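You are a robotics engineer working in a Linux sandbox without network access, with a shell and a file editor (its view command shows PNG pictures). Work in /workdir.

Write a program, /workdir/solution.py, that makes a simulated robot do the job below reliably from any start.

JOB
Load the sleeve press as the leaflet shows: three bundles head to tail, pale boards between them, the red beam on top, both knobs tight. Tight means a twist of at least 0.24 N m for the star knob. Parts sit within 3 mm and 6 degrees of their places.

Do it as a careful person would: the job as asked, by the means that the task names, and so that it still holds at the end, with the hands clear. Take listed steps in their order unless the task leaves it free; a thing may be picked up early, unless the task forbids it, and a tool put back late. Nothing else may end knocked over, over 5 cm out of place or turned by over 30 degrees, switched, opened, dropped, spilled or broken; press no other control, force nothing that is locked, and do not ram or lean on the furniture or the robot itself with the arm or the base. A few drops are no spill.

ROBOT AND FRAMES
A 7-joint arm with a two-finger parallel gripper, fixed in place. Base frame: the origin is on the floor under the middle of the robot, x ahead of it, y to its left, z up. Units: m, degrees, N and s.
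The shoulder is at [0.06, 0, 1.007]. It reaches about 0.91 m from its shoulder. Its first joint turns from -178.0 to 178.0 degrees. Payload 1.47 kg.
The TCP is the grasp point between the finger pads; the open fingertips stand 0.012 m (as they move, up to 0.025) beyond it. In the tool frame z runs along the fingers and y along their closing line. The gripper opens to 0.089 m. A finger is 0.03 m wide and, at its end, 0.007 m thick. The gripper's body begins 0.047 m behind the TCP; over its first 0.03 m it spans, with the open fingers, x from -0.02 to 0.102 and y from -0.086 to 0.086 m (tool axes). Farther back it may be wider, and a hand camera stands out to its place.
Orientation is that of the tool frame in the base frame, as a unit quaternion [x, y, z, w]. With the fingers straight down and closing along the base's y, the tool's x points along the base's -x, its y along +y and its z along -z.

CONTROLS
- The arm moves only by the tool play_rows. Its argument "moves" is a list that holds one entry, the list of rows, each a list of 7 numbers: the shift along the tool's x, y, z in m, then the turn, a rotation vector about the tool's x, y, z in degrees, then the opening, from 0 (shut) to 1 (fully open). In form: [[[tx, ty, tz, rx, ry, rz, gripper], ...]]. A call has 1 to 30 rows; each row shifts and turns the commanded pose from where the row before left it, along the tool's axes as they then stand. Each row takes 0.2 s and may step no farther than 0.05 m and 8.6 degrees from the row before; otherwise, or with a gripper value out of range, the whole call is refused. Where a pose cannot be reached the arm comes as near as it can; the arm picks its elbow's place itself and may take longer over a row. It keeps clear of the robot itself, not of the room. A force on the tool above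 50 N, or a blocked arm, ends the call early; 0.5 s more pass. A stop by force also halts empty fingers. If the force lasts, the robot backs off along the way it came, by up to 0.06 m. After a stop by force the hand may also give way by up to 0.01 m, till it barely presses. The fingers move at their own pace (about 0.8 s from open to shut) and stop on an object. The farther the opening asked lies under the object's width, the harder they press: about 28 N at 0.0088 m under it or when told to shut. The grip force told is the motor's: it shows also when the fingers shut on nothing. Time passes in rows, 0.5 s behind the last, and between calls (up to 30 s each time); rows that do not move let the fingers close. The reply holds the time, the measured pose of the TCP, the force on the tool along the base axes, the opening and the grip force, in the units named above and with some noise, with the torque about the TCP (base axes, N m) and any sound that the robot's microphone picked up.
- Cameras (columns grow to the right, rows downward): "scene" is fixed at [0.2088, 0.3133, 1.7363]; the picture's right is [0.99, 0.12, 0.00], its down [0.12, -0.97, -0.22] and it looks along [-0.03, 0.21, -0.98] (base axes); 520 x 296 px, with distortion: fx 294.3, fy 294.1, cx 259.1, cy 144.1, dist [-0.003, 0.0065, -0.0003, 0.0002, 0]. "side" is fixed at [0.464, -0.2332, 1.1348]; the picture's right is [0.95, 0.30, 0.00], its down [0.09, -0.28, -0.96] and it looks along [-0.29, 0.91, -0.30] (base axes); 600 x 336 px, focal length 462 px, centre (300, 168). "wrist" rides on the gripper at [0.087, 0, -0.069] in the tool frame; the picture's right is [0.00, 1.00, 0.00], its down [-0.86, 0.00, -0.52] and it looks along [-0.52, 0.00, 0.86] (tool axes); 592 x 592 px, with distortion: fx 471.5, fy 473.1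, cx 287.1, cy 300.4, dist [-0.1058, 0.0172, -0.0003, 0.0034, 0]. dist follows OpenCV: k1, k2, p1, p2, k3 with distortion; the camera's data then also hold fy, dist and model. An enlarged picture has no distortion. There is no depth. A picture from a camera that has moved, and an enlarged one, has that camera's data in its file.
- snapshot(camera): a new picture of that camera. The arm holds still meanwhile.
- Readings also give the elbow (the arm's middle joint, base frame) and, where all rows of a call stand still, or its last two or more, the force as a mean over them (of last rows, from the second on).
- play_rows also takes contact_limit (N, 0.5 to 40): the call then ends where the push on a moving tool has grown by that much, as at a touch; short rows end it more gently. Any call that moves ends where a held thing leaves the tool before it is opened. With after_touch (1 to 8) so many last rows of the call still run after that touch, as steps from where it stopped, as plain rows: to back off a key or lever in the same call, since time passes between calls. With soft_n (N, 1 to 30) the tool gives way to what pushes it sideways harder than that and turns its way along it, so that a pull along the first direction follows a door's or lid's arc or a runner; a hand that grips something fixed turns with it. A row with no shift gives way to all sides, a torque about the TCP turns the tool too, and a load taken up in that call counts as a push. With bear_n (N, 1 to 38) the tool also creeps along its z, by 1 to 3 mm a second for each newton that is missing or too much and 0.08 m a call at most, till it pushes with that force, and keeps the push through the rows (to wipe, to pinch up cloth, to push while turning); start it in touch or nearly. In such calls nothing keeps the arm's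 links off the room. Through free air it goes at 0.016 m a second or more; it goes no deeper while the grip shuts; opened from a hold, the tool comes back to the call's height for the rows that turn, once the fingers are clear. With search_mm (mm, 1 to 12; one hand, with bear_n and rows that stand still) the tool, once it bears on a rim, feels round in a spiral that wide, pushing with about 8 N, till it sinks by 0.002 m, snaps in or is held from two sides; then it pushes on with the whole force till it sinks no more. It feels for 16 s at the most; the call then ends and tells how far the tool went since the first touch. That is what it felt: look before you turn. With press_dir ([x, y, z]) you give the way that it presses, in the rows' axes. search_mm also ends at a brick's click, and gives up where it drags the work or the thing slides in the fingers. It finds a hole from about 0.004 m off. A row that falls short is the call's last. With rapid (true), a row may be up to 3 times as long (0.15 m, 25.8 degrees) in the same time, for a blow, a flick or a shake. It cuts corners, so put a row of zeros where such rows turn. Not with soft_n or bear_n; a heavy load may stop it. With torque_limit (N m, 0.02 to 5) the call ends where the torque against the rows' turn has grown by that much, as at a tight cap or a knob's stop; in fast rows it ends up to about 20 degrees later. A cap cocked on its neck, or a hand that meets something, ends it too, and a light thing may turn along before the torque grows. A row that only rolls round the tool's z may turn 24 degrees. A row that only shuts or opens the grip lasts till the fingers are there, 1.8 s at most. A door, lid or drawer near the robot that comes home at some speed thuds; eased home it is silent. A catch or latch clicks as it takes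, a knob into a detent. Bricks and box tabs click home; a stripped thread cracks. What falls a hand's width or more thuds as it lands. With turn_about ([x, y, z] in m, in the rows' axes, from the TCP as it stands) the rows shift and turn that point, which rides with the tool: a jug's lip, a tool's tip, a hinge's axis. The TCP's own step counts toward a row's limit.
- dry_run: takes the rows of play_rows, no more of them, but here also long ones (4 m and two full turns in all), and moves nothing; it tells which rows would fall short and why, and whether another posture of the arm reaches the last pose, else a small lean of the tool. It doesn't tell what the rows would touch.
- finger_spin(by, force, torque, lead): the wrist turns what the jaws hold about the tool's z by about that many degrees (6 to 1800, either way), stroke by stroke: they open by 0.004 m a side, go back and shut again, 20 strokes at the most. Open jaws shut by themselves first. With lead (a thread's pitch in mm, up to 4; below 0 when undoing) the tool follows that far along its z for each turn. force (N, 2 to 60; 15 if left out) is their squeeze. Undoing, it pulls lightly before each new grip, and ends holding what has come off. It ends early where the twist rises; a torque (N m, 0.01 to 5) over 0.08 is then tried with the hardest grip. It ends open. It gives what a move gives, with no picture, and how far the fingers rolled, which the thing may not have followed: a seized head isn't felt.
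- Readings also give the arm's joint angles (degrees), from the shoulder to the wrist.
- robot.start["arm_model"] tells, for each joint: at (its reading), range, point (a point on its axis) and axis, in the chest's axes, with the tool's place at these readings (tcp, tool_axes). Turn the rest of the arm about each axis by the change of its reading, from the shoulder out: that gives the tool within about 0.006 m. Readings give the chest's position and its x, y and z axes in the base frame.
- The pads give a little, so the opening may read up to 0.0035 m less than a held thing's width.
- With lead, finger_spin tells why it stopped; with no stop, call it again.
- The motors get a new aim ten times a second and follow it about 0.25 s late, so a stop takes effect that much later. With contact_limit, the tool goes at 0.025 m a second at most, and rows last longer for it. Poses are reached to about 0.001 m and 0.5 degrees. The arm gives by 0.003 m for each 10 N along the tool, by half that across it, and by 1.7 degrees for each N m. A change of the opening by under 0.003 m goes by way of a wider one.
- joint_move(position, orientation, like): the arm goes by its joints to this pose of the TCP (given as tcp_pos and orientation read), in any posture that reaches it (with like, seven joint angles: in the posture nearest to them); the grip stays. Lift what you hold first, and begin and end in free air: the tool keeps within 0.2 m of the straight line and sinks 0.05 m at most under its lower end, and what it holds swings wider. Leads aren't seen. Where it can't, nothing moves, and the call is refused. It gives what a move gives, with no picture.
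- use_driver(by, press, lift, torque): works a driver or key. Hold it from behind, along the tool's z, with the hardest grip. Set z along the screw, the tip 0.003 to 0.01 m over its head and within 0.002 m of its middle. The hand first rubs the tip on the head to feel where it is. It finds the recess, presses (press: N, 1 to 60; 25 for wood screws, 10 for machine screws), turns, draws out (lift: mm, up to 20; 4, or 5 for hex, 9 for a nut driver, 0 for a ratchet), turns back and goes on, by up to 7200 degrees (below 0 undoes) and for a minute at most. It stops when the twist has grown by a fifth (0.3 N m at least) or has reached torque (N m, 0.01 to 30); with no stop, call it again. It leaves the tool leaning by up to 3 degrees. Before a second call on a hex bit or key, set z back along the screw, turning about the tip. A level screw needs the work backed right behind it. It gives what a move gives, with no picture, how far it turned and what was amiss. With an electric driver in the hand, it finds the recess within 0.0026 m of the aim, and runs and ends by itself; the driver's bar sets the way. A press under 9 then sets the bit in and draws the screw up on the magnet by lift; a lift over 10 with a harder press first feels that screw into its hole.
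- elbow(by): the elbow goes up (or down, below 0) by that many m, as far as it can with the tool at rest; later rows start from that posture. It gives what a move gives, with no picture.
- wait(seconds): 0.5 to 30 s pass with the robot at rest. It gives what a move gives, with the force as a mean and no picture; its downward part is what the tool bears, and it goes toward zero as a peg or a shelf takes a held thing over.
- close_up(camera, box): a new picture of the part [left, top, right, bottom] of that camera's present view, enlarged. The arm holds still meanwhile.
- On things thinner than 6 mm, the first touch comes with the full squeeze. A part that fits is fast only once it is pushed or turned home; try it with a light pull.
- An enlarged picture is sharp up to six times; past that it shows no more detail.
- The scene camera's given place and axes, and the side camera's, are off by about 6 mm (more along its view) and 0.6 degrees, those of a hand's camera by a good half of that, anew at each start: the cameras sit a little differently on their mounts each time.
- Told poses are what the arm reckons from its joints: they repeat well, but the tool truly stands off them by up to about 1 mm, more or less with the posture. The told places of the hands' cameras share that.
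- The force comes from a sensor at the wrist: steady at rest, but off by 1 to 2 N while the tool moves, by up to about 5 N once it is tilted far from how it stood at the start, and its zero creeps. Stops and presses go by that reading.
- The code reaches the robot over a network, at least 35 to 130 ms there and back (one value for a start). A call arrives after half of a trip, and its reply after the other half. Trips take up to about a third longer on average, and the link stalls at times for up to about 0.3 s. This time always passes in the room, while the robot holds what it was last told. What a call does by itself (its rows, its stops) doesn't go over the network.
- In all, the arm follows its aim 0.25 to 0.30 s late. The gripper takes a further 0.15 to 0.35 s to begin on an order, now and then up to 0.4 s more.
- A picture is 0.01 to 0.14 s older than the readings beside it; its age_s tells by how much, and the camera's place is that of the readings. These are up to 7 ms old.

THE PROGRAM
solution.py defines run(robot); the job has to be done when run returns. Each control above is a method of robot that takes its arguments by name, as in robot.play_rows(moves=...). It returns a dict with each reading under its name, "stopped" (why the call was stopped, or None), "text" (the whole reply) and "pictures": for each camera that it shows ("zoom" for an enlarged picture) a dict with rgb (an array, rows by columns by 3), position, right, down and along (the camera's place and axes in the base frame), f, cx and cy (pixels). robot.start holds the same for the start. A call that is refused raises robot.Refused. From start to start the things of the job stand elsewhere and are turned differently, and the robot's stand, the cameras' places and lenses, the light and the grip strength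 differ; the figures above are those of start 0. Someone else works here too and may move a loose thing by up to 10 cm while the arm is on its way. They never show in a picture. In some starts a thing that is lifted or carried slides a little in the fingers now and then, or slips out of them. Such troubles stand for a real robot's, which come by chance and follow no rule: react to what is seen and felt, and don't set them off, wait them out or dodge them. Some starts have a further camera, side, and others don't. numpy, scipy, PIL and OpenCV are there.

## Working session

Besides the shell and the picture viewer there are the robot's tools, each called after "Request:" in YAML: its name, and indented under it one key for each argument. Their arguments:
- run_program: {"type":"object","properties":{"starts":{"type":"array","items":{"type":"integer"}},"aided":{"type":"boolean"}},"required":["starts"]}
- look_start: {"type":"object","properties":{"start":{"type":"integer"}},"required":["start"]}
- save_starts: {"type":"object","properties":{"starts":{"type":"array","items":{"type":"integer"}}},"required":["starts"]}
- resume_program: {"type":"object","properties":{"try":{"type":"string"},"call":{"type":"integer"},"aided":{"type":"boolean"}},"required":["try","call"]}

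Start 0 reads:
clock: 0.0
tcp_pos: [0.0714, 0.4681, 1.0219]
orientation: [0.0, 1.0, 0.0, 0.0]
contact_force: [0.0, 0.0, 0.0]
wrist_torque: [0.0, 0.0, 0.0]
grip_width: 0.0887
finger_force: 0.0
joint angles: [87.6, -1.9, 1.0, 110.1, 0.0, 71.9, -91.4]
elbow: [0.0609, 0.0429, 1.302]
chest position: [0.0001, 0.0, 1.0069]
chest axes: [[1.0, 0.0, 0.0], [0.0, 1.0, 0.0], [0.0, 0.0, 1.0]]
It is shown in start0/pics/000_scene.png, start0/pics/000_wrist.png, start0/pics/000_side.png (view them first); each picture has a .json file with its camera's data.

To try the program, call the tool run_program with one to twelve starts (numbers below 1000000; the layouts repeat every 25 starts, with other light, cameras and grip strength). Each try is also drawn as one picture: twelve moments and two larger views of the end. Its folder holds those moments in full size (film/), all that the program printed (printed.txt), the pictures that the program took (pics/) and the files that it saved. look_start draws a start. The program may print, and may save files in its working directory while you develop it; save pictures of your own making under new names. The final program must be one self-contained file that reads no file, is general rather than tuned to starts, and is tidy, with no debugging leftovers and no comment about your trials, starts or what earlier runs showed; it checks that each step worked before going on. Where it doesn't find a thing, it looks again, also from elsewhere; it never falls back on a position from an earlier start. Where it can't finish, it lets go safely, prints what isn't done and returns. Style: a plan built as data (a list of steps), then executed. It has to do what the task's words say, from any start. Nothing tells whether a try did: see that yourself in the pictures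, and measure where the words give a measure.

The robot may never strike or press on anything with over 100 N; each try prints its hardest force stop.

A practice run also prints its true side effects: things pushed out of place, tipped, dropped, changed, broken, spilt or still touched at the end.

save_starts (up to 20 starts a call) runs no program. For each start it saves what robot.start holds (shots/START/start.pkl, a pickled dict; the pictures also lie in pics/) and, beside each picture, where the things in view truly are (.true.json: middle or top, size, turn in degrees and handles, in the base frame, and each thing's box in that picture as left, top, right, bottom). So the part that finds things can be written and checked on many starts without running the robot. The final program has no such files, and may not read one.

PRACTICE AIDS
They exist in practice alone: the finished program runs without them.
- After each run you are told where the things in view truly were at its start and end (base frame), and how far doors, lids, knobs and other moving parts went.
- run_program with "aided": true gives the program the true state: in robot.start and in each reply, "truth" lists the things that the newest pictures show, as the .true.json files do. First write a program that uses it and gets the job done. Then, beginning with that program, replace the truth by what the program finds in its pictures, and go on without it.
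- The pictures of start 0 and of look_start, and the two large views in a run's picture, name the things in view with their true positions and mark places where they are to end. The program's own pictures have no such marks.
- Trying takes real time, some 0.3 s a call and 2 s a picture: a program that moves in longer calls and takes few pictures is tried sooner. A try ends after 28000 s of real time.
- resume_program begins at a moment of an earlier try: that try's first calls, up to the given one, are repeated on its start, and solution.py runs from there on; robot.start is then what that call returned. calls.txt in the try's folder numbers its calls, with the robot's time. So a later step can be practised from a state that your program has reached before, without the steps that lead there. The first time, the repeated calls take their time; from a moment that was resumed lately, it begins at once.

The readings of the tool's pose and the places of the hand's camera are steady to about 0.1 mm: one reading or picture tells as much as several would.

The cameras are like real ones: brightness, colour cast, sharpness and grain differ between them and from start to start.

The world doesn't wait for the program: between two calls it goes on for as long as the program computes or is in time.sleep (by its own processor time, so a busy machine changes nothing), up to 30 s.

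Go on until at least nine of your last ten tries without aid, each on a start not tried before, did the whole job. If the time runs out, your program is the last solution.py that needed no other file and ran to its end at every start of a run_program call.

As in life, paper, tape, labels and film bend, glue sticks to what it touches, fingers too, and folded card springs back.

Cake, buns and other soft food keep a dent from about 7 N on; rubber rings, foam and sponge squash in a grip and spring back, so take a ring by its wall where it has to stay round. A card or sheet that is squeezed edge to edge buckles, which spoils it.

```bash
cd /workdir; ls -laR . | head -50; cat start0/pics/*.json; nproc; free -g
```

```text
.:
total 16
drwxr-xr-x  4 agent agent 4096 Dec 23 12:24 .
drwxr-xr-x 22 root  root  4096 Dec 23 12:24 ..
drwxr-xr-x  2 agent agent 4096 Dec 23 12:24 pics
drwxr-xr-x  3 agent agent 4096 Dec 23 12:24 start0

./pics:
total 8
drwxr-xr-x 2 agent agent 4096 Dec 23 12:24 .
drwxr-xr-x 4 agent agent 4096 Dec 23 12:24 ..

./start0:
total 12
drwxr-xr-x 3 agent agent 4096 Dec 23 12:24 .
drwxr-xr-x 4 agent agent 4096 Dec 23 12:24 ..
drwxr-xr-x 2 agent agent 4096 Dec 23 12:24 pics

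./start0/pics:
total 1052
drwxr-xr-x 2 agent agent   4096 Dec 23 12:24 .
drwxr-xr-x 3 agent agent   4096 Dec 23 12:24 ..
-rw-r--r-- 1 agent agent    272 Jan  1  1970 000_scene.json
-rw-r--r-- 1 agent agent 243828 Jan  1  1970 000_scene.png
-rw-r--r-- 1 agent agent    197 Jan  1  1970 000_side.json
-rw-r--r-- 1 agent agent 321994 Jan  1  1970 000_side.png
-rw-r--r-- 1 agent agent    273 Jan  1  1970 000_wrist.json
-rw-r--r-- 1 agent agent 485690 Jan  1  1970 000_wrist.png
{"position": [0.2088, 0.3133, 1.7363], "right": [0.993, 0.1178, 0.0], "down": [0.115, -0.9696, -0.216], "along": [-0.0254, 0.2145, -0.9764], "f": 294.3, "cx": 259.1, "cy": 144.1, "fy": 294.1, "dist": [-0.003, 0.0065, -0.0003, 0.0002, 0], "model": "radial", "age_s": 0.035}{"position": [0.464, -0.2332, 1.1348], "right": [0.9534, 0.3018, 0.0], "down": [0.0891, -0.2815, -0.9554], "along": [-0.2883, 0.9109, -0.2953], "f": 461.6, "cx": 300.0, "cy": 168.0, "age_s": 0.042}{"position": [-0.015, 0.468, 1.0909], "right": [0.0001, 1.0, 0.0006], "down": [0.8559, -0.0004, 0.5172], "along": [0.5172, 0.0004, -0.8559], "f": 471.5, "cx": 287.1, "cy": 300.4, "fy": 473.1, "dist": [-0.1058, 0.0172, -0.0003, 0.0034, 0], "model": "radial", "age_s": 0.027}2
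               total        used        free      shared  buff/cache   available
Mem:               3           0           3           0           0           3
Swap:              0           0           0
```

View /workdir/start0/pics/000_scene.png

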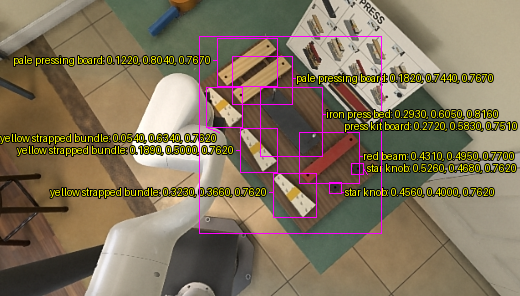

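View /workdir/start0/pics/000_wrist.png

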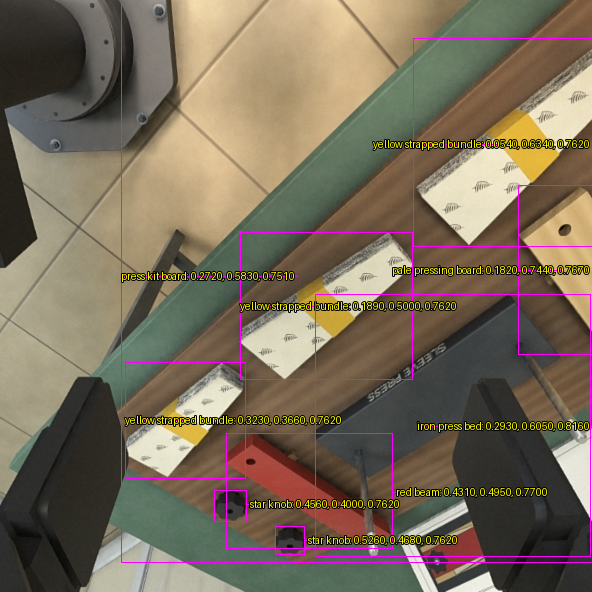

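View /workdir/start0/pics/000_side.png

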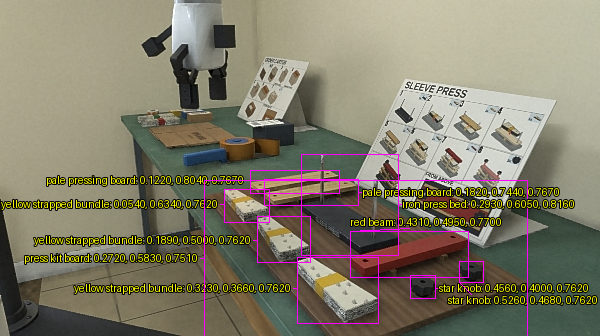

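Request:
save_starts:
  starts: [0,1,2,3,4,5,6,7,8,9,10,11]

```text
shots/0: start.pkl, pics/000_scene.true.json, pics/000_wrist.true.json, pics/000_side.true.json
shots/1: start.pkl, pics/000_scene.true.json, pics/000_wrist.true.json, pics/000_side.true.json
shots/2: start.pkl, pics/000_scene.true.json, pics/000_wrist.true.json, pics/000_side.true.json
shots/3: start.pkl, pics/000_scene.true.json, pics/000_wrist.true.json, pics/000_side.true.json
shots/4: start.pkl, pics/000_scene.true.json, pics/000_wrist.true.json, pics/000_side.true.json
shots/5: start.pkl, pics/000_scene.true.json, pics/000_wrist.true.json, pics/000_side.true.json
shots/6: start.pkl, pics/000_scene.true.json, pics/000_wrist.true.json, pics/000_side.true.json
shots/7: start.pkl, pics/000_scene.true.json, pics/000_wrist.true.json, pics/000_side.true.json
shots/8: start.pkl, pics/000_scene.true.json, pics/000_wrist.true.json, pics/000_side.true.json
shots/9: start.pkl, pics/000_scene.true.json, pics/000_wrist.true.json, pics/000_side.true.json
shots/10: start.pkl, pics/000_scene.true.json, pics/000_wrist.true.json, pics/000_side.true.json
shots/11: start.pkl, pics/000_scene.true.json, pics/000_wrist.true.json, pics/000_side.true.json
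```

```bash
cd /workdir; ls -R shots | head -40; cat shots/0/pics/*.true.json; python3 -c "
import pickle
d=pickle.load(open('shots/0/start.pkl','rb'))
for k,v in d.items():
    if k=='pictures':
        for c,p in v.items(): print(c,{a:(b if a!='rgb' else b.shape) for a,b in p.items()})
    else: print(k,v)
"; python3 -V; pip list 2>/dev/null
```

```text
shots:
0
1
10
11
2
3
4
5
6
7
8
9

shots/0:
pics
start.pkl

shots/0/pics:
000_scene.json
000_scene.png
000_scene.true.json
000_side.json
000_side.png
000_side.true.json
000_wrist.json
000_wrist.png
000_wrist.true.json

shots/1:
pics
start.pkl

shots/1/pics:
000_scene.json
000_scene.png
000_scene.true.json
000_side.json
000_side.png
000_side.true.json
{"time_s": 0.0, "things": [{"name": "yellow strapped bundle", "centre": [0.054, 0.634, 0.762], "size": [0.15, 0.057, 0.02], "yaw": -42.0, "tilt": 0, "foot_top_z": [0.752, 0.772], "box": [206, 87, 242, 127]}, {"name": "pale pressing board", "centre": [0.122, 0.804, 0.767], "size": [0.22, 0.056, 0.01], "yaw": 45.0, "tilt": 0, "foot_top_z": [0.762, 0.772], "box": [217, 38, 277, 86]}, {"name": "yellow strapped bundle", "centre": [0.189, 0.5, 0.762], "size": [0.15, 0.057, 0.02], "yaw": -47.0, "tilt": 0, "foot_top_z": [0.752, 0.772], "box": [240, 128, 277, 172]}, {"name": "pale pressing board", "centre": [0.182, 0.744, 0.767], "size": [0.22, 0.056, 0.01], "yaw": 45.0, "tilt": 0, "foot_top_z": [0.762, 0.772], "box": [232, 56, 292, 104]}, {"name": "yellow strapped bundle", "centre": [0.323, 0.366, 0.762], "size": [0.15, 0.057, 0.02], "yaw": -41.0, "tilt": 0, "foot_top_z": [0.752, 0.772], "box": [273, 173, 316, 217]}, {"name": "red beam", "centre": [0.431, 0.495, 0.77], "size": [0.22, 0.04, 0.016], "yaw": 45.0, "tilt": 0, "foot_top_z": [0.762, 0.778], "box": [299, 132, 359, 183]},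 {"name": "star knob", "centre": [0.456, 0.4, 0.762], "size": [0.036, 0.036, 0.021], "yaw": -45.0, "tilt": 0, "foot_top_z": [0.752, 0.773], "box": [329, 182, 341, 193]}, {"name": "star knob", "centre": [0.526, 0.468, 0.762], "size": [0.036, 0.036, 0.021], "yaw": -37.0, "tilt": 0, "foot_top_z": [0.752, 0.773], "box": [351, 163, 363, 174]}, {"name": "press kit board", "centre": [0.272, 0.583, 0.751], "size": [0.62, 0.34, 0.022], "yaw": -45.0, "tilt": 0, "foot_top_z": [0.74, 0.762], "box": [199, 36, 381, 233]}, {"name": "iron press bed", "centre": [0.293, 0.605, 0.816], "size": [0.23, 0.084, 0.127], "yaw": -45.0, "tilt": 0, "foot_top_z": [0.752, 0.879], "box": [260, 87, 322, 156]}]}{"time_s": 0.0, "things": [{"name": "yellow strapped bundle", "centre": [0.054, 0.634, 0.762], "size": [0.15, 0.057, 0.02], "yaw": -42.0, "tilt": 0, "foot_top_z": [0.752, 0.772], "box": [224, 189, 269, 222]}, {"name": "pale pressing board", "centre": [0.122, 0.804, 0.767], "size": [0.22, 0.056, 0.01], "yaw": 45.0, "tilt": 0, "foot_top_z": [0.762, 0.772], "box": [250, 170, 339, 193]}, {"name": "yellow strapped bundle", "centre": [0.189, 0.5, 0.762], "size": [0.15, 0.057, 0.02], "yaw": -47.0, "tilt": 0, "foot_top_z": [0.752, 0.772], "box": [257, 216, 310, 262]}, {"name": "pale pressing board", "centre": [0.182, 0.744, 0.767], "size": [0.22, 0.056, 0.01], "yaw": 45.0, "tilt": 0, "foot_top_z": [0.762, 0.772], "box": [264, 179, 358, 205]}, {"name": "yellow strapped bundle", "centre": [0.323, 0.366, 0.762], "size": [0.15, 0.057, 0.02], "yaw": -41.0, "tilt": 0, "foot_top_z": [0.752, 0.772], "box": [297, 257, 378, 323]}, {"name": "red beam", "centre": [0.431, 0.495, 0.77], "size": [0.22, 0.04, 0.016], "yaw": 45.0, "tilt": 0, "foot_top_z": [0.762, 0.778], "box": [350, 231, 468, 277]}, {"name": "star knob",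 "centre": [0.456, 0.4, 0.762], "size": [0.036, 0.036, 0.021], "yaw": -45.0, "tilt": 0, "foot_top_z": [0.752, 0.773], "box": [410, 275, 435, 298]}, {"name": "star knob", "centre": [0.526, 0.468, 0.762], "size": [0.036, 0.036, 0.021], "yaw": -37.0, "tilt": 0, "foot_top_z": [0.752, 0.773], "box": [459, 261, 483, 282]}, {"name": "press kit board", "centre": [0.272, 0.583, 0.751], "size": [0.62, 0.34, 0.022], "yaw": -45.0, "tilt": 0, "foot_top_z": [0.74, 0.762], "box": [204, 180, 527, 336]}, {"name": "iron press bed", "centre": [0.293, 0.605, 0.816], "size": [0.23, 0.084, 0.127], "yaw": -45.0, "tilt": 0, "foot_top_z": [0.752, 0.879], "box": [301, 154, 398, 255]}]}{"time_s": 0.0, "things": [{"name": "yellow strapped bundle", "centre": [0.054, 0.634, 0.762], "size": [0.15, 0.057, 0.02], "yaw": -42.0, "tilt": 0, "foot_top_z": [0.752, 0.772], "box": [413, 38, 607, 246]}, {"name": "pale pressing board", "centre": [0.122, 0.804, 0.767], "size": [0.22, 0.056, 0.01], "yaw": 45.0, "tilt": 0, "foot_top_z": [0.762, 0.772]}, {"name": "yellow strapped bundle", "centre": [0.189, 0.5, 0.762], "size": [0.15, 0.057, 0.02], "yaw": -47.0, "tilt": 0, "foot_top_z": [0.752, 0.772], "box": [240, 232, 412, 379]}, {"name": "pale pressing board", "centre": [0.182, 0.744, 0.767], "size": [0.22, 0.056, 0.01], "yaw": 45.0, "tilt": 0, "foot_top_z": [0.762, 0.772], "box": [518, 185, 607, 354]}, {"name": "yellow strapped bundle", "centre": [0.323, 0.366, 0.762], "size": [0.15, 0.057, 0.02], "yaw": -41.0, "tilt": 0, "foot_top_z": [0.752, 0.772], "box": [125, 362, 245, 478]}, {"name": "red beam", "centre": [0.431, 0.495, 0.77], "size": [0.22, 0.04, 0.016], "yaw": 45.0, "tilt": 0, "foot_top_z": [0.762, 0.778], "box": [226, 433, 392, 548]}, {"name": "star knob", "centre": [0.456, 0.4, 0.762], "size": [0.036, 0.036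, 0.021], "yaw": -45.0, "tilt": 0, "foot_top_z": [0.752, 0.773], "box": [214, 490, 246, 521]}, {"name": "star knob", "centre": [0.526, 0.468, 0.762], "size": [0.036, 0.036, 0.021], "yaw": -37.0, "tilt": 0, "foot_top_z": [0.752, 0.773], "box": [275, 526, 304, 554]}, {"name": "press kit board", "centre": [0.272, 0.583, 0.751], "size": [0.62, 0.34, 0.022], "yaw": -45.0, "tilt": 0, "foot_top_z": [0.74, 0.762], "box": [121, -14, 598, 562]}, {"name": "iron press bed", "centre": [0.293, 0.605, 0.816], "size": [0.23, 0.084, 0.127], "yaw": -45.0, "tilt": 0, "foot_top_z": [0.752, 0.879], "box": [315, 294, 590, 556]}]}stopped None
text clock: 0.0
tcp_pos: [0.0714, 0.4681, 1.0219]
orientation: [0.0, 1.0, 0.0, 0.0]
contact_force: [0.0, 0.0, 0.0]
wrist_torque: [0.0, 0.0, 0.0]
grip_width: 0.0887
finger_force: 0.0
joint angles: [87.6, -1.9, 1.0, 110.1, 0.0, 71.9, -91.4]
elbow: [0.0609, 0.0429, 1.302]
chest position: [0.0001, 0.0, 1.0069]
chest axes: [[1.0, 0.0, 0.0], [0.0, 1.0, 0.0], [0.0, 0.0, 1.0]]
clock 0.0
tcp_pos [0.0714, 0.4681, 1.0219]
orientation [0.0, 1.0, 0.0, 0.0]
contact_force [0.0, 0.0, 0.0]
wrist_torque [0.0, 0.0, 0.0]
grip_width 0.0887
finger_force 0.0
joint angles [87.6, -1.9, 1.0, 110.1, 0.0, 71.9, -91.4]
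elbow [0.0609, 0.0429, 1.302]
chest position [0.0001, 0.0, 1.0069]
chest axes [[1.0, 0.0, 0.0], [0.0, 1.0, 0.0], [0.0, 0.0, 1.0]]
scene {'position': array([0.2088, 0.3133, 1.7363]), 'right': array([0.993 , 0.1178, 0.    ]), 'down': array([ 0.115 , -0.9696, -0.216 ]), 'along': array([-0.0254,  0.2145, -0.9764]), 'f': 294.3, 'cx': 259.1, 'cy': 144.1, 'fy': 294.1, 'dist': array([-0.003 ,  0.0065, -0.0003,  0.0002,  0.    ]), 'model': 'radial', 'age_s': 0.035, 'rgb': (296, 520, 3)}
wrist {'position': array([-0.015 ,  0.468 ,  1.0909]), 'right': array([1.e-04, 1.e+00, 6.e-04]), 'down': array([ 8.559e-01, -4.000e-04,  5.172e-01]), 'along': array([ 5.172e-01,  4.000e-04, -8.559e-01]), 'f': 471.5, 'cx': 287.1, 'cy': 300.4, 'fy': 473.1, 'dist': array([-0.1058,  0.0172, -0.0003,  0.0034,  0.    ]), 'model': 'radial', 'age_s': 0.027, 'rgb': (592, 592, 3)}
side {'position': array([ 0.464 , -0.2332,  1.1348]), 'right': array([0.9534, 0.3018, 0.    ]), 'down': array([ 0.0891, -0.2815, -0.9554]), 'along': array([-0.2883,  0.9109, -0.2953]), 'f': 461.6, 'cx': 300.0, 'cy': 168.0, 'age_s': 0.042, 'rgb': (336, 600, 3)}
arm_model {'at': [87.63, -1.94, 0.98, 110.08, 0.02, 71.86, -91.4], 'range': [[-175.0, 175.0], [-116.0, 118.0], [-175.0, 175.0], [-3.0, 181.0], [-175.0, 175.0], [-95.0, 178.0], [-175.0, 175.0]], 'point': [[0.06, 0.0, 0.0], [0.06, 0.0, 0.0], [0.0596, -0.0099, 0.2928], [0.0609, 0.0425, 0.2946], [0.0693, 0.392, 0.2616], [0.0693, 0.392, 0.2616], [0.0712, 0.468, 0.1646]], 'axis': [[0.0, 0.0, 1.0], [-0.9991, 0.0413, 0.0], [-0.0014, -0.0338, 0.9994], [-0.9997, 0.0242, -0.0006], [0.0232, 0.95, -0.3113], [-0.9997, 0.0243, -0.0003], [0.0003, -0.0001, -1.0]], 'slides': [False, False, False, False, False, False, False], 'tcp': [0.0712, 0.468, 0.0148], 'tool_axes': [[-1.0, -0.0002, -0.0003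], [-0.0002, 1.0, -0.0001], [0.0003, -0.0001, -1.0]]}
Python 3.13.15
```

```bash
cd /workdir; cat > mont.py <<'E'
import sys
from PIL import Image
def mont(files,out,cols,scale=1):
    ims=[Image.open(f).convert('RGB') for f in files]
    ims=[i.resize((int(i.width*scale),int(i.height*scale)),Image.LANCZOS) for i in ims]
    w=max(i.width for i in ims);h=max(i.height for i in ims)
    M=Image.new('RGB',(w*cols,h*((len(ims)+cols-1)//cols)))
    for k,i in enumerate(ims): M.paste(i,(k%cols*w,k//cols*h))
    M.save(out)
if __name__=='__main__':
    mont(sys.argv[4:],sys.argv[1],int(sys.argv[2]),float(sys.argv[3]))
E
python3 mont.py /tmp/a.png 3 1 $(for i in $(seq 0 11); do echo shots/$i/pics/000_scene.png; done)
python3 -c "
import numpy,scipy,cv2,PIL;print(numpy.__version__,scipy.__version__,cv2.__version__,PIL.__version__)"
```

```text
2.3.5 1.16.1 4.12.0 12.3.0
```

View /tmp/a.png

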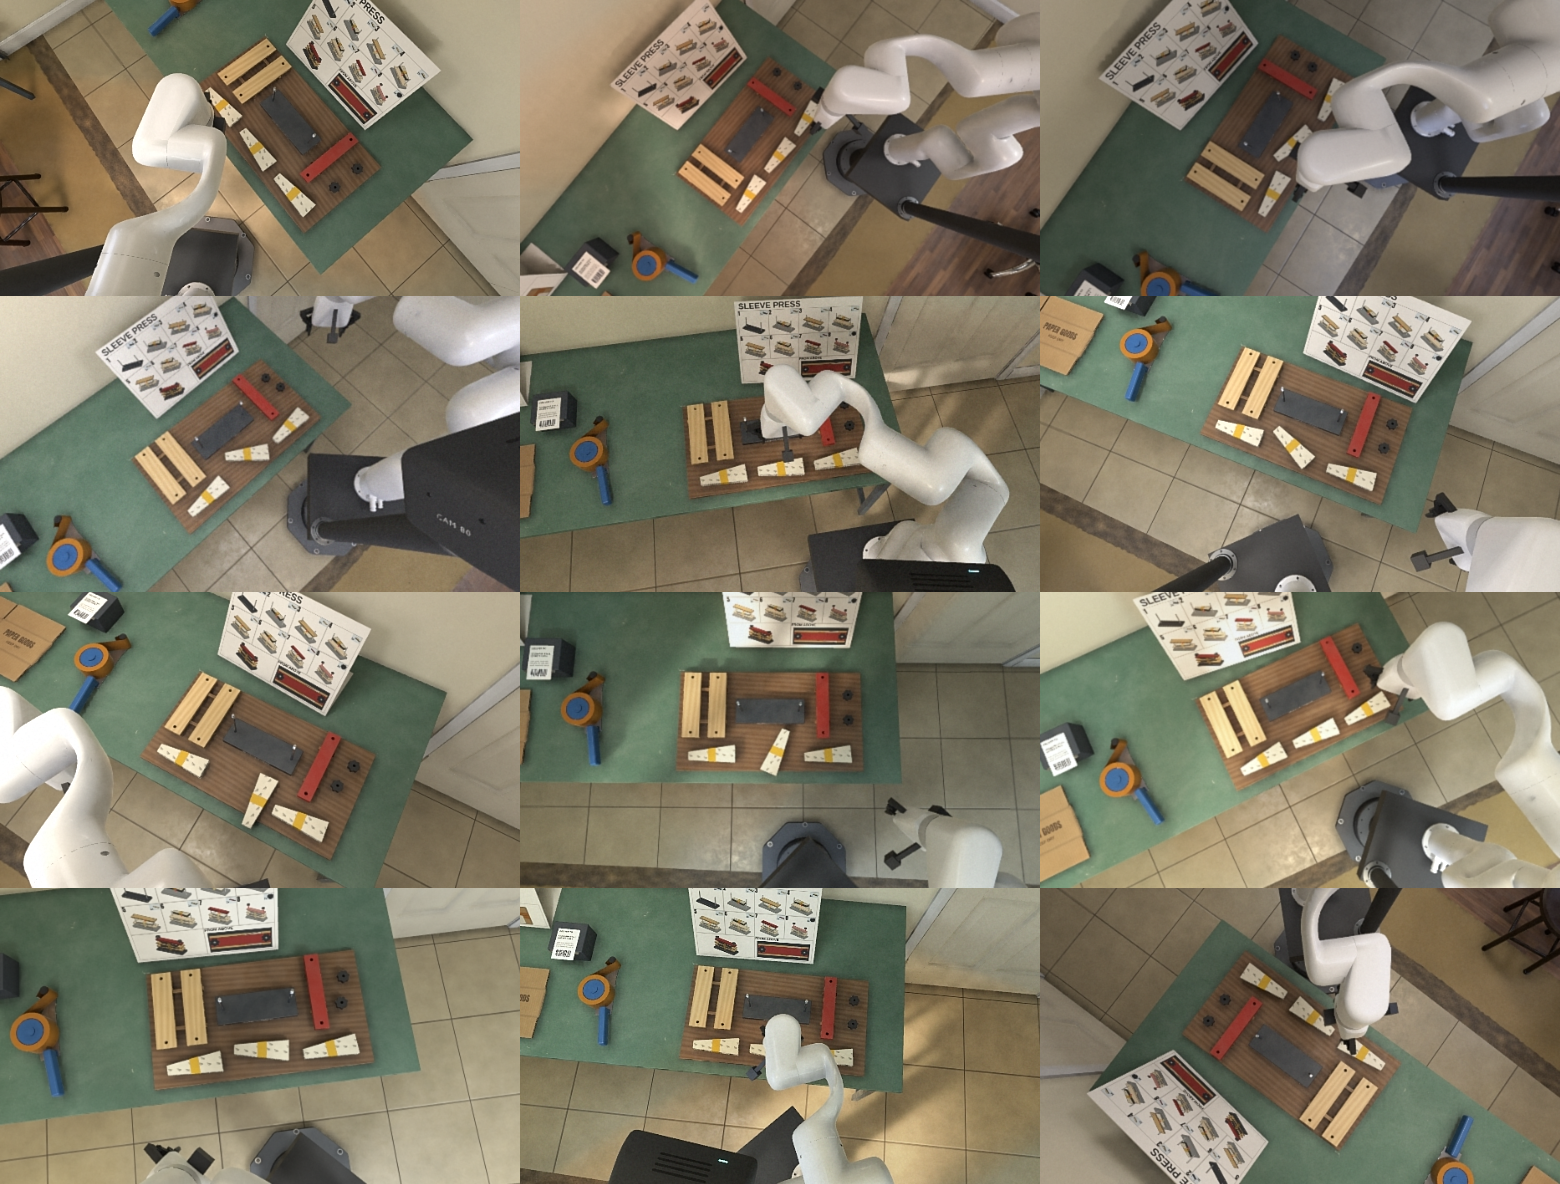

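Request:
save_starts:
  starts: [12,13,14,15,16,17,18,19,20,21,22,23,24]

```text
shots/12: start.pkl, pics/000_scene.true.json, pics/000_wrist.true.json, pics/000_side.true.json
shots/13: start.pkl, pics/000_scene.true.json, pics/000_wrist.true.json, pics/000_side.true.json
shots/14: start.pkl, pics/000_scene.true.json, pics/000_wrist.true.json, pics/000_side.true.json
shots/15: start.pkl, pics/000_scene.true.json, pics/000_wrist.true.json, pics/000_side.true.json
shots/16: start.pkl, pics/000_scene.true.json, pics/000_wrist.true.json, pics/000_side.true.json
shots/17: start.pkl, pics/000_scene.true.json, pics/000_wrist.true.json, pics/000_side.true.json
shots/18: start.pkl, pics/000_scene.true.json, pics/000_wrist.true.json, pics/000_side.true.json
shots/19: start.pkl, pics/000_scene.true.json, pics/000_wrist.true.json, pics/000_side.true.json
shots/20: start.pkl, pics/000_scene.true.json, pics/000_wrist.true.json, pics/000_side.true.json
shots/21: start.pkl, pics/000_scene.true.json, pics/000_wrist.true.json, pics/000_side.true.json
shots/22: start.pkl, pics/000_scene.true.json, pics/000_wrist.true.json, pics/000_side.true.json
shots/23: start.pkl, pics/000_scene.true.json, pics/000_wrist.true.json, pics/000_side.true.json
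shots/24: start.pkl, pics/000_scene.true.json, pics/000_wrist.true.json, pics/000_side.true.json
```

```bash
cd /workdir; python3 mont.py /tmp/a.png 3 1 $(for i in $(seq 12 24); do echo shots/$i/pics/000_scene.png; done)
cat > lay.py <<'E'
import json,glob,pickle,numpy as np
for s in range(25):
    th={}
    for f in glob.glob(f'shots/{s}/pics/*.true.json'):
        for t in json.load(open(f))['things']: th[(t['name'],tuple(t['centre']))]=t
    th=list(th.values())
    d=pickle.load(open(f'shots/{s}/start.pkl','rb'))
    bed=[t for t in th if t['name']=='iron press bed'][0]
    kit=[t for t in th if t['name']=='press kit board'][0]
    a=np.radians(kit['yaw']);R=np.array([[np.cos(a),np.sin(a)],[-np.sin(a),np.cos(a)]])
    print(s,'kit',kit['centre'],kit['yaw'],kit['size'],'sh',np.round(R@(np.array([0.06,0])-kit['centre'][:2]),3),'tcp',d['tcp_pos'],d['orientation'],d['joint angles'],d['chest position'],list(d['pictures']), d['pictures']['wrist']['rgb'].shape, d['pictures']['scene']['rgb'].shape)
    print('    ',' | '.join(f"{t['name'].split()[-1]} {np.round(R@(np.array(t['centre'][:2])-kit['centre'][:2])*1000).astype(int)} {(t['yaw']-kit['yaw']+180)%360-180:.0f}" for t in sorted(th,key=lambda t:t['name'])))
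    print('    ',set((t['name'].split()[-1],tuple(t['size'])) for t in th))
E
python3 lay.py
```

```text
0 kit [0.272, 0.583, 0.751] -45.0 [0.62, 0.34, 0.022] sh [ 0.262 -0.562] tcp [0.0714, 0.4681, 1.0219] [0.0, 1.0, 0.0, 0.0] [87.6, -1.9, 1.0, 110.1, 0.0, 71.9, -91.4] [0.0001, 0.0, 1.0069] ['scene', 'wrist', 'side'] (592, 592, 3) (296, 520, 3)
     bed [-1 30] 0 | board [-262   50] 90 | board [-177   50] 90 | board [0 0] 0 | beam [175  50] 90 | knob [260   1] 0 | knob [261  98] 8 | bundle [-190 -118] 3 | bundle [   0 -117] -2 | bundle [ 190 -117] 4
     {('knob', (0.036, 0.036, 0.021)), ('board', (0.62, 0.34, 0.022)), ('board', (0.22, 0.056, 0.01)), ('bundle', (0.15, 0.057, 0.02)), ('bed', (0.23, 0.084, 0.127)), ('beam', (0.22, 0.04, 0.016))}
1 kit [0.555, 0.32, 0.751] -90.0 [0.62, 0.34, 0.022] sh [ 0.32  -0.495] tcp [0.3947, 0.1481, 1.0423] [0.0, 1.0, 0.0, 0.0] [72.6, -29.8, -38.8, 125.5, -18.5, 79.1, -138.7] [0.0, 0.0002, 1.0072] ['scene', 'wrist', 'side'] (592, 592, 3) (296, 520, 3)
     bed [ 0 30] 0 | board [-262   50] 90 | board [-177   50] 90 | board [0 0] 0 | beam [175  50] 90 | knob [277  -7] 66 | knob [272  96] -46 | bundle [-190 -118] 3 | bundle [   0 -118] -2 | bundle [ 190 -118] 4
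     {('knob', (0.036, 0.036, 0.021)), ('board', (0.62, 0.34, 0.022)), ('board', (0.22, 0.056, 0.01)), ('bundle', (0.15, 0.057, 0.02)), ('bed', (0.23, 0.084, 0.127)), ('beam', (0.22, 0.04, 0.016))}
2 kit [0.505, 0.32, 0.751] -90.0 [0.62, 0.34, 0.022] sh [ 0.32  -0.445] tcp [0.3244, 0.3767, 1.0939] [-0.001, 1.0, 0.0, 0.001] [54.2, -3.4, 0.7, 100.0, 0.0, 83.4, -125.1] [0.0, 0.0, 1.007] ['scene', 'wrist', 'side'] (592, 592, 3) (296, 520, 3)
     bed [ 0 30] 0 | board [-262   50] 90 | board [-177   50] 90 | board [0 0] 0 | beam [175  50] 90 | knob [260   0] 0 | knob [265  74] 33 | bundle [-190 -118] 3 | bundle [-10 -88] -20 | bundle [ 190 -118] 4
     {('knob', (0.036, 0.036, 0.021)), ('board', (0.62, 0.34, 0.022)), ('board', (0.22, 0.056, 0.01)), ('bundle', (0.15, 0.057, 0.02)), ('bed', (0.23, 0.084, 0.127)), ('beam', (0.22, 0.04, 0.016))}Traceback (most recent call last):
  File "/workdir/lay.py", line 8, in <module>
    bed=[t for t in th if t['name']=='iron press bed'][0]
        ~~~~~~~~~~~~~~~~~~~~~~~~~~~~~~~~~~~~~~~~~~~~~~^^^
IndexError: list index out of range
```

View /tmp/a.png

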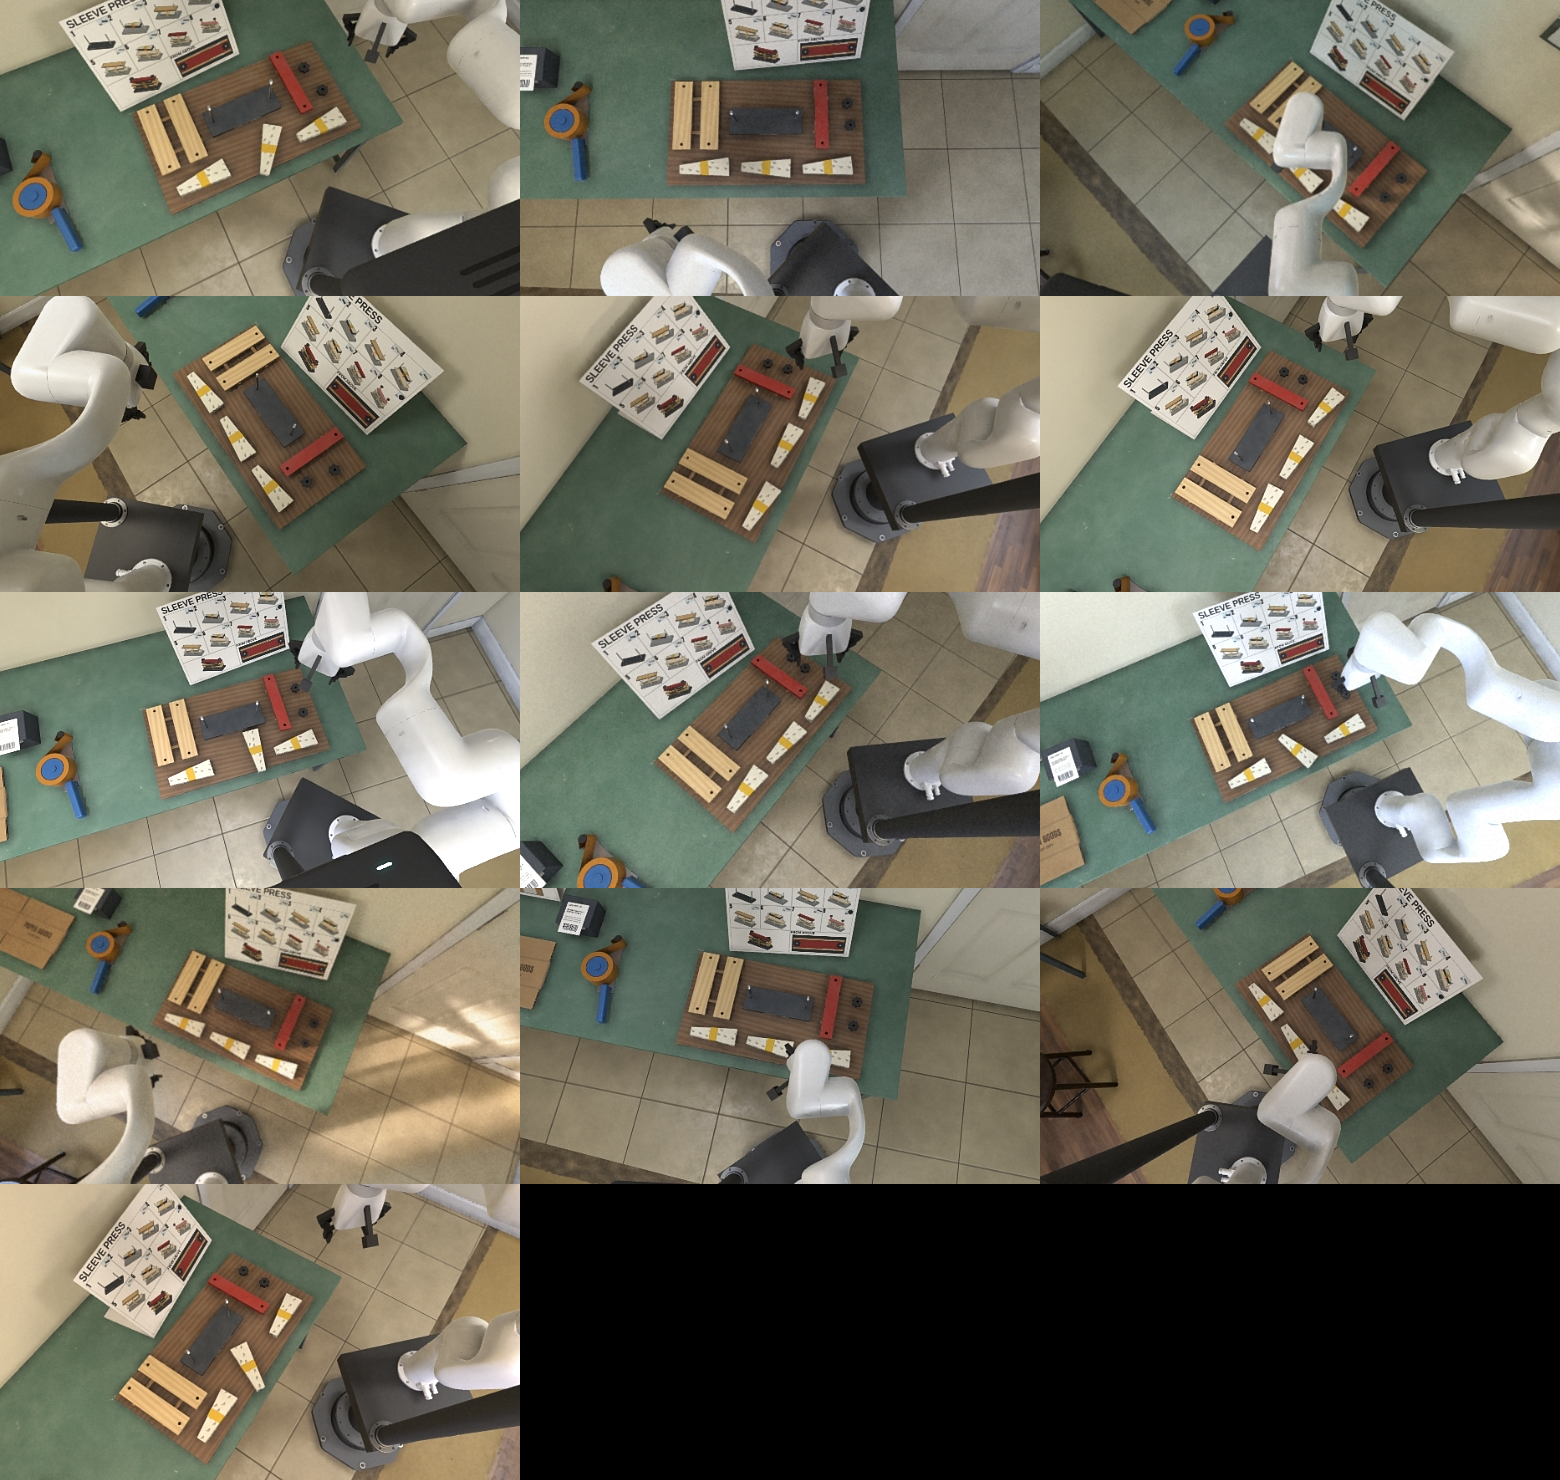

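Request:
look_start:
  start: 7

```text
clock: 0.0
tcp_pos: [0.3675, 0.1344, 1.0168]
orientation: [0.0, 1.0, 0.0, 0.0]
contact_force: [0.0, 0.0, 0.0]
wrist_torque: [0.0, 0.0, 0.0]
grip_width: 0.0887
finger_force: 0.0
joint angles: [65.4, -34.4, -33.2, 134.3, -18.6, 76.3, -138.4]
elbow: [0.032, -0.1301, 1.2739]
chest position: [0.0001, 0.0, 1.0067]
chest axes: [[1.0, 0.0, 0.0], [0.0, 1.0, 0.0], [0.0, 0.0, 1.0]]
pictures: runs/003_start7/pics/000_scene.png, runs/003_start7/pics/000_wrist.png, runs/003_start7/pics/000_side.png
```

```bash
cd /workdir; sed -i "/bed=\[t/d" lay.py; python3 lay.py | grep -v "^     {"; python3 mont.py /tmp/a.png 2 1.6 runs/003_start7/pics/000_scene.png runs/003_start7/pics/000_side.png; python3 lay.py | grep "^     {" | tr ')' '\n' | sort | uniq -c | sort -rn | head -20
```

```text
0 kit [0.272, 0.583, 0.751] -45.0 [0.62, 0.34, 0.022] sh [ 0.262 -0.562] tcp [0.0714, 0.4681, 1.0219] [0.0, 1.0, 0.0, 0.0] [87.6, -1.9, 1.0, 110.1, 0.0, 71.9, -91.4] [0.0001, 0.0, 1.0069] ['scene', 'wrist', 'side'] (592, 592, 3) (296, 520, 3)
     bed [-1 30] 0 | board [-262   50] 90 | board [-177   50] 90 | board [0 0] 0 | beam [175  50] 90 | knob [260   1] 0 | knob [261  98] 8 | bundle [-190 -118] 3 | bundle [   0 -117] -2 | bundle [ 190 -117] 4
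1 kit [0.555, 0.32, 0.751] -90.0 [0.62, 0.34, 0.022] sh [ 0.32  -0.495] tcp [0.3947, 0.1481, 1.0423] [0.0, 1.0, 0.0, 0.0] [72.6, -29.8, -38.8, 125.5, -18.5, 79.1, -138.7] [0.0, 0.0002, 1.0072] ['scene', 'wrist', 'side'] (592, 592, 3) (296, 520, 3)
     bed [ 0 30] 0 | board [-262   50] 90 | board [-177   50] 90 | board [0 0] 0 | beam [175  50] 90 | knob [277  -7] 66 | knob [272  96] -46 | bundle [-190 -118] 3 | bundle [   0 -118] -2 | bundle [ 190 -118] 4
2 kit [0.505, 0.32, 0.751] -90.0 [0.62, 0.34, 0.022] sh [ 0.32  -0.445] tcp [0.3244, 0.3767, 1.0939] [-0.001, 1.0, 0.0, 0.001] [54.2, -3.4, 0.7, 100.0, 0.0, 83.4, -125.1] [0.0, 0.0, 1.007] ['scene', 'wrist', 'side'] (592, 592, 3) (296, 520, 3)
     bed [ 0 30] 0 | board [-262   50] 90 | board [-177   50] 90 | board [0 0] 0 | beam [175  50] 90 | knob [260   0] 0 | knob [265  74] 33 | bundle [-190 -118] 3 | bundle [-10 -88] -20 | bundle [ 190 -118] 4
     18 
      3 }
      3 , ('knob', (0.036, 0.036, 0.021
      3 , ('bundle', (0.15, 0.057, 0.02
      3 , ('board', (0.62, 0.34, 0.022
      3 , ('board', (0.22, 0.056, 0.01
      3 , ('bed', (0.23, 0.084, 0.127
      3      {('beam', (0.22, 0.04, 0.016Traceback (most recent call last):
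  File "/workdir/lay.py", line 8, in <module>
    kit=[t for t in th if t['name']=='press kit board'][0]
        ~~~~~~~~~~~~~~~~~~~~~~~~~~~~~~~~~~~~~~~~~~~~~~~^^^
IndexError: list index out of range
Traceback (most recent call last):
  File "/workdir/lay.py", line 8, in <module>
    kit=[t for t in th if t['name']=='press kit board'][0]
        ~~~~~~~~~~~~~~~~~~~~~~~~~~~~~~~~~~~~~~~~~~~~~~~^^^
IndexError: list index out of range
```

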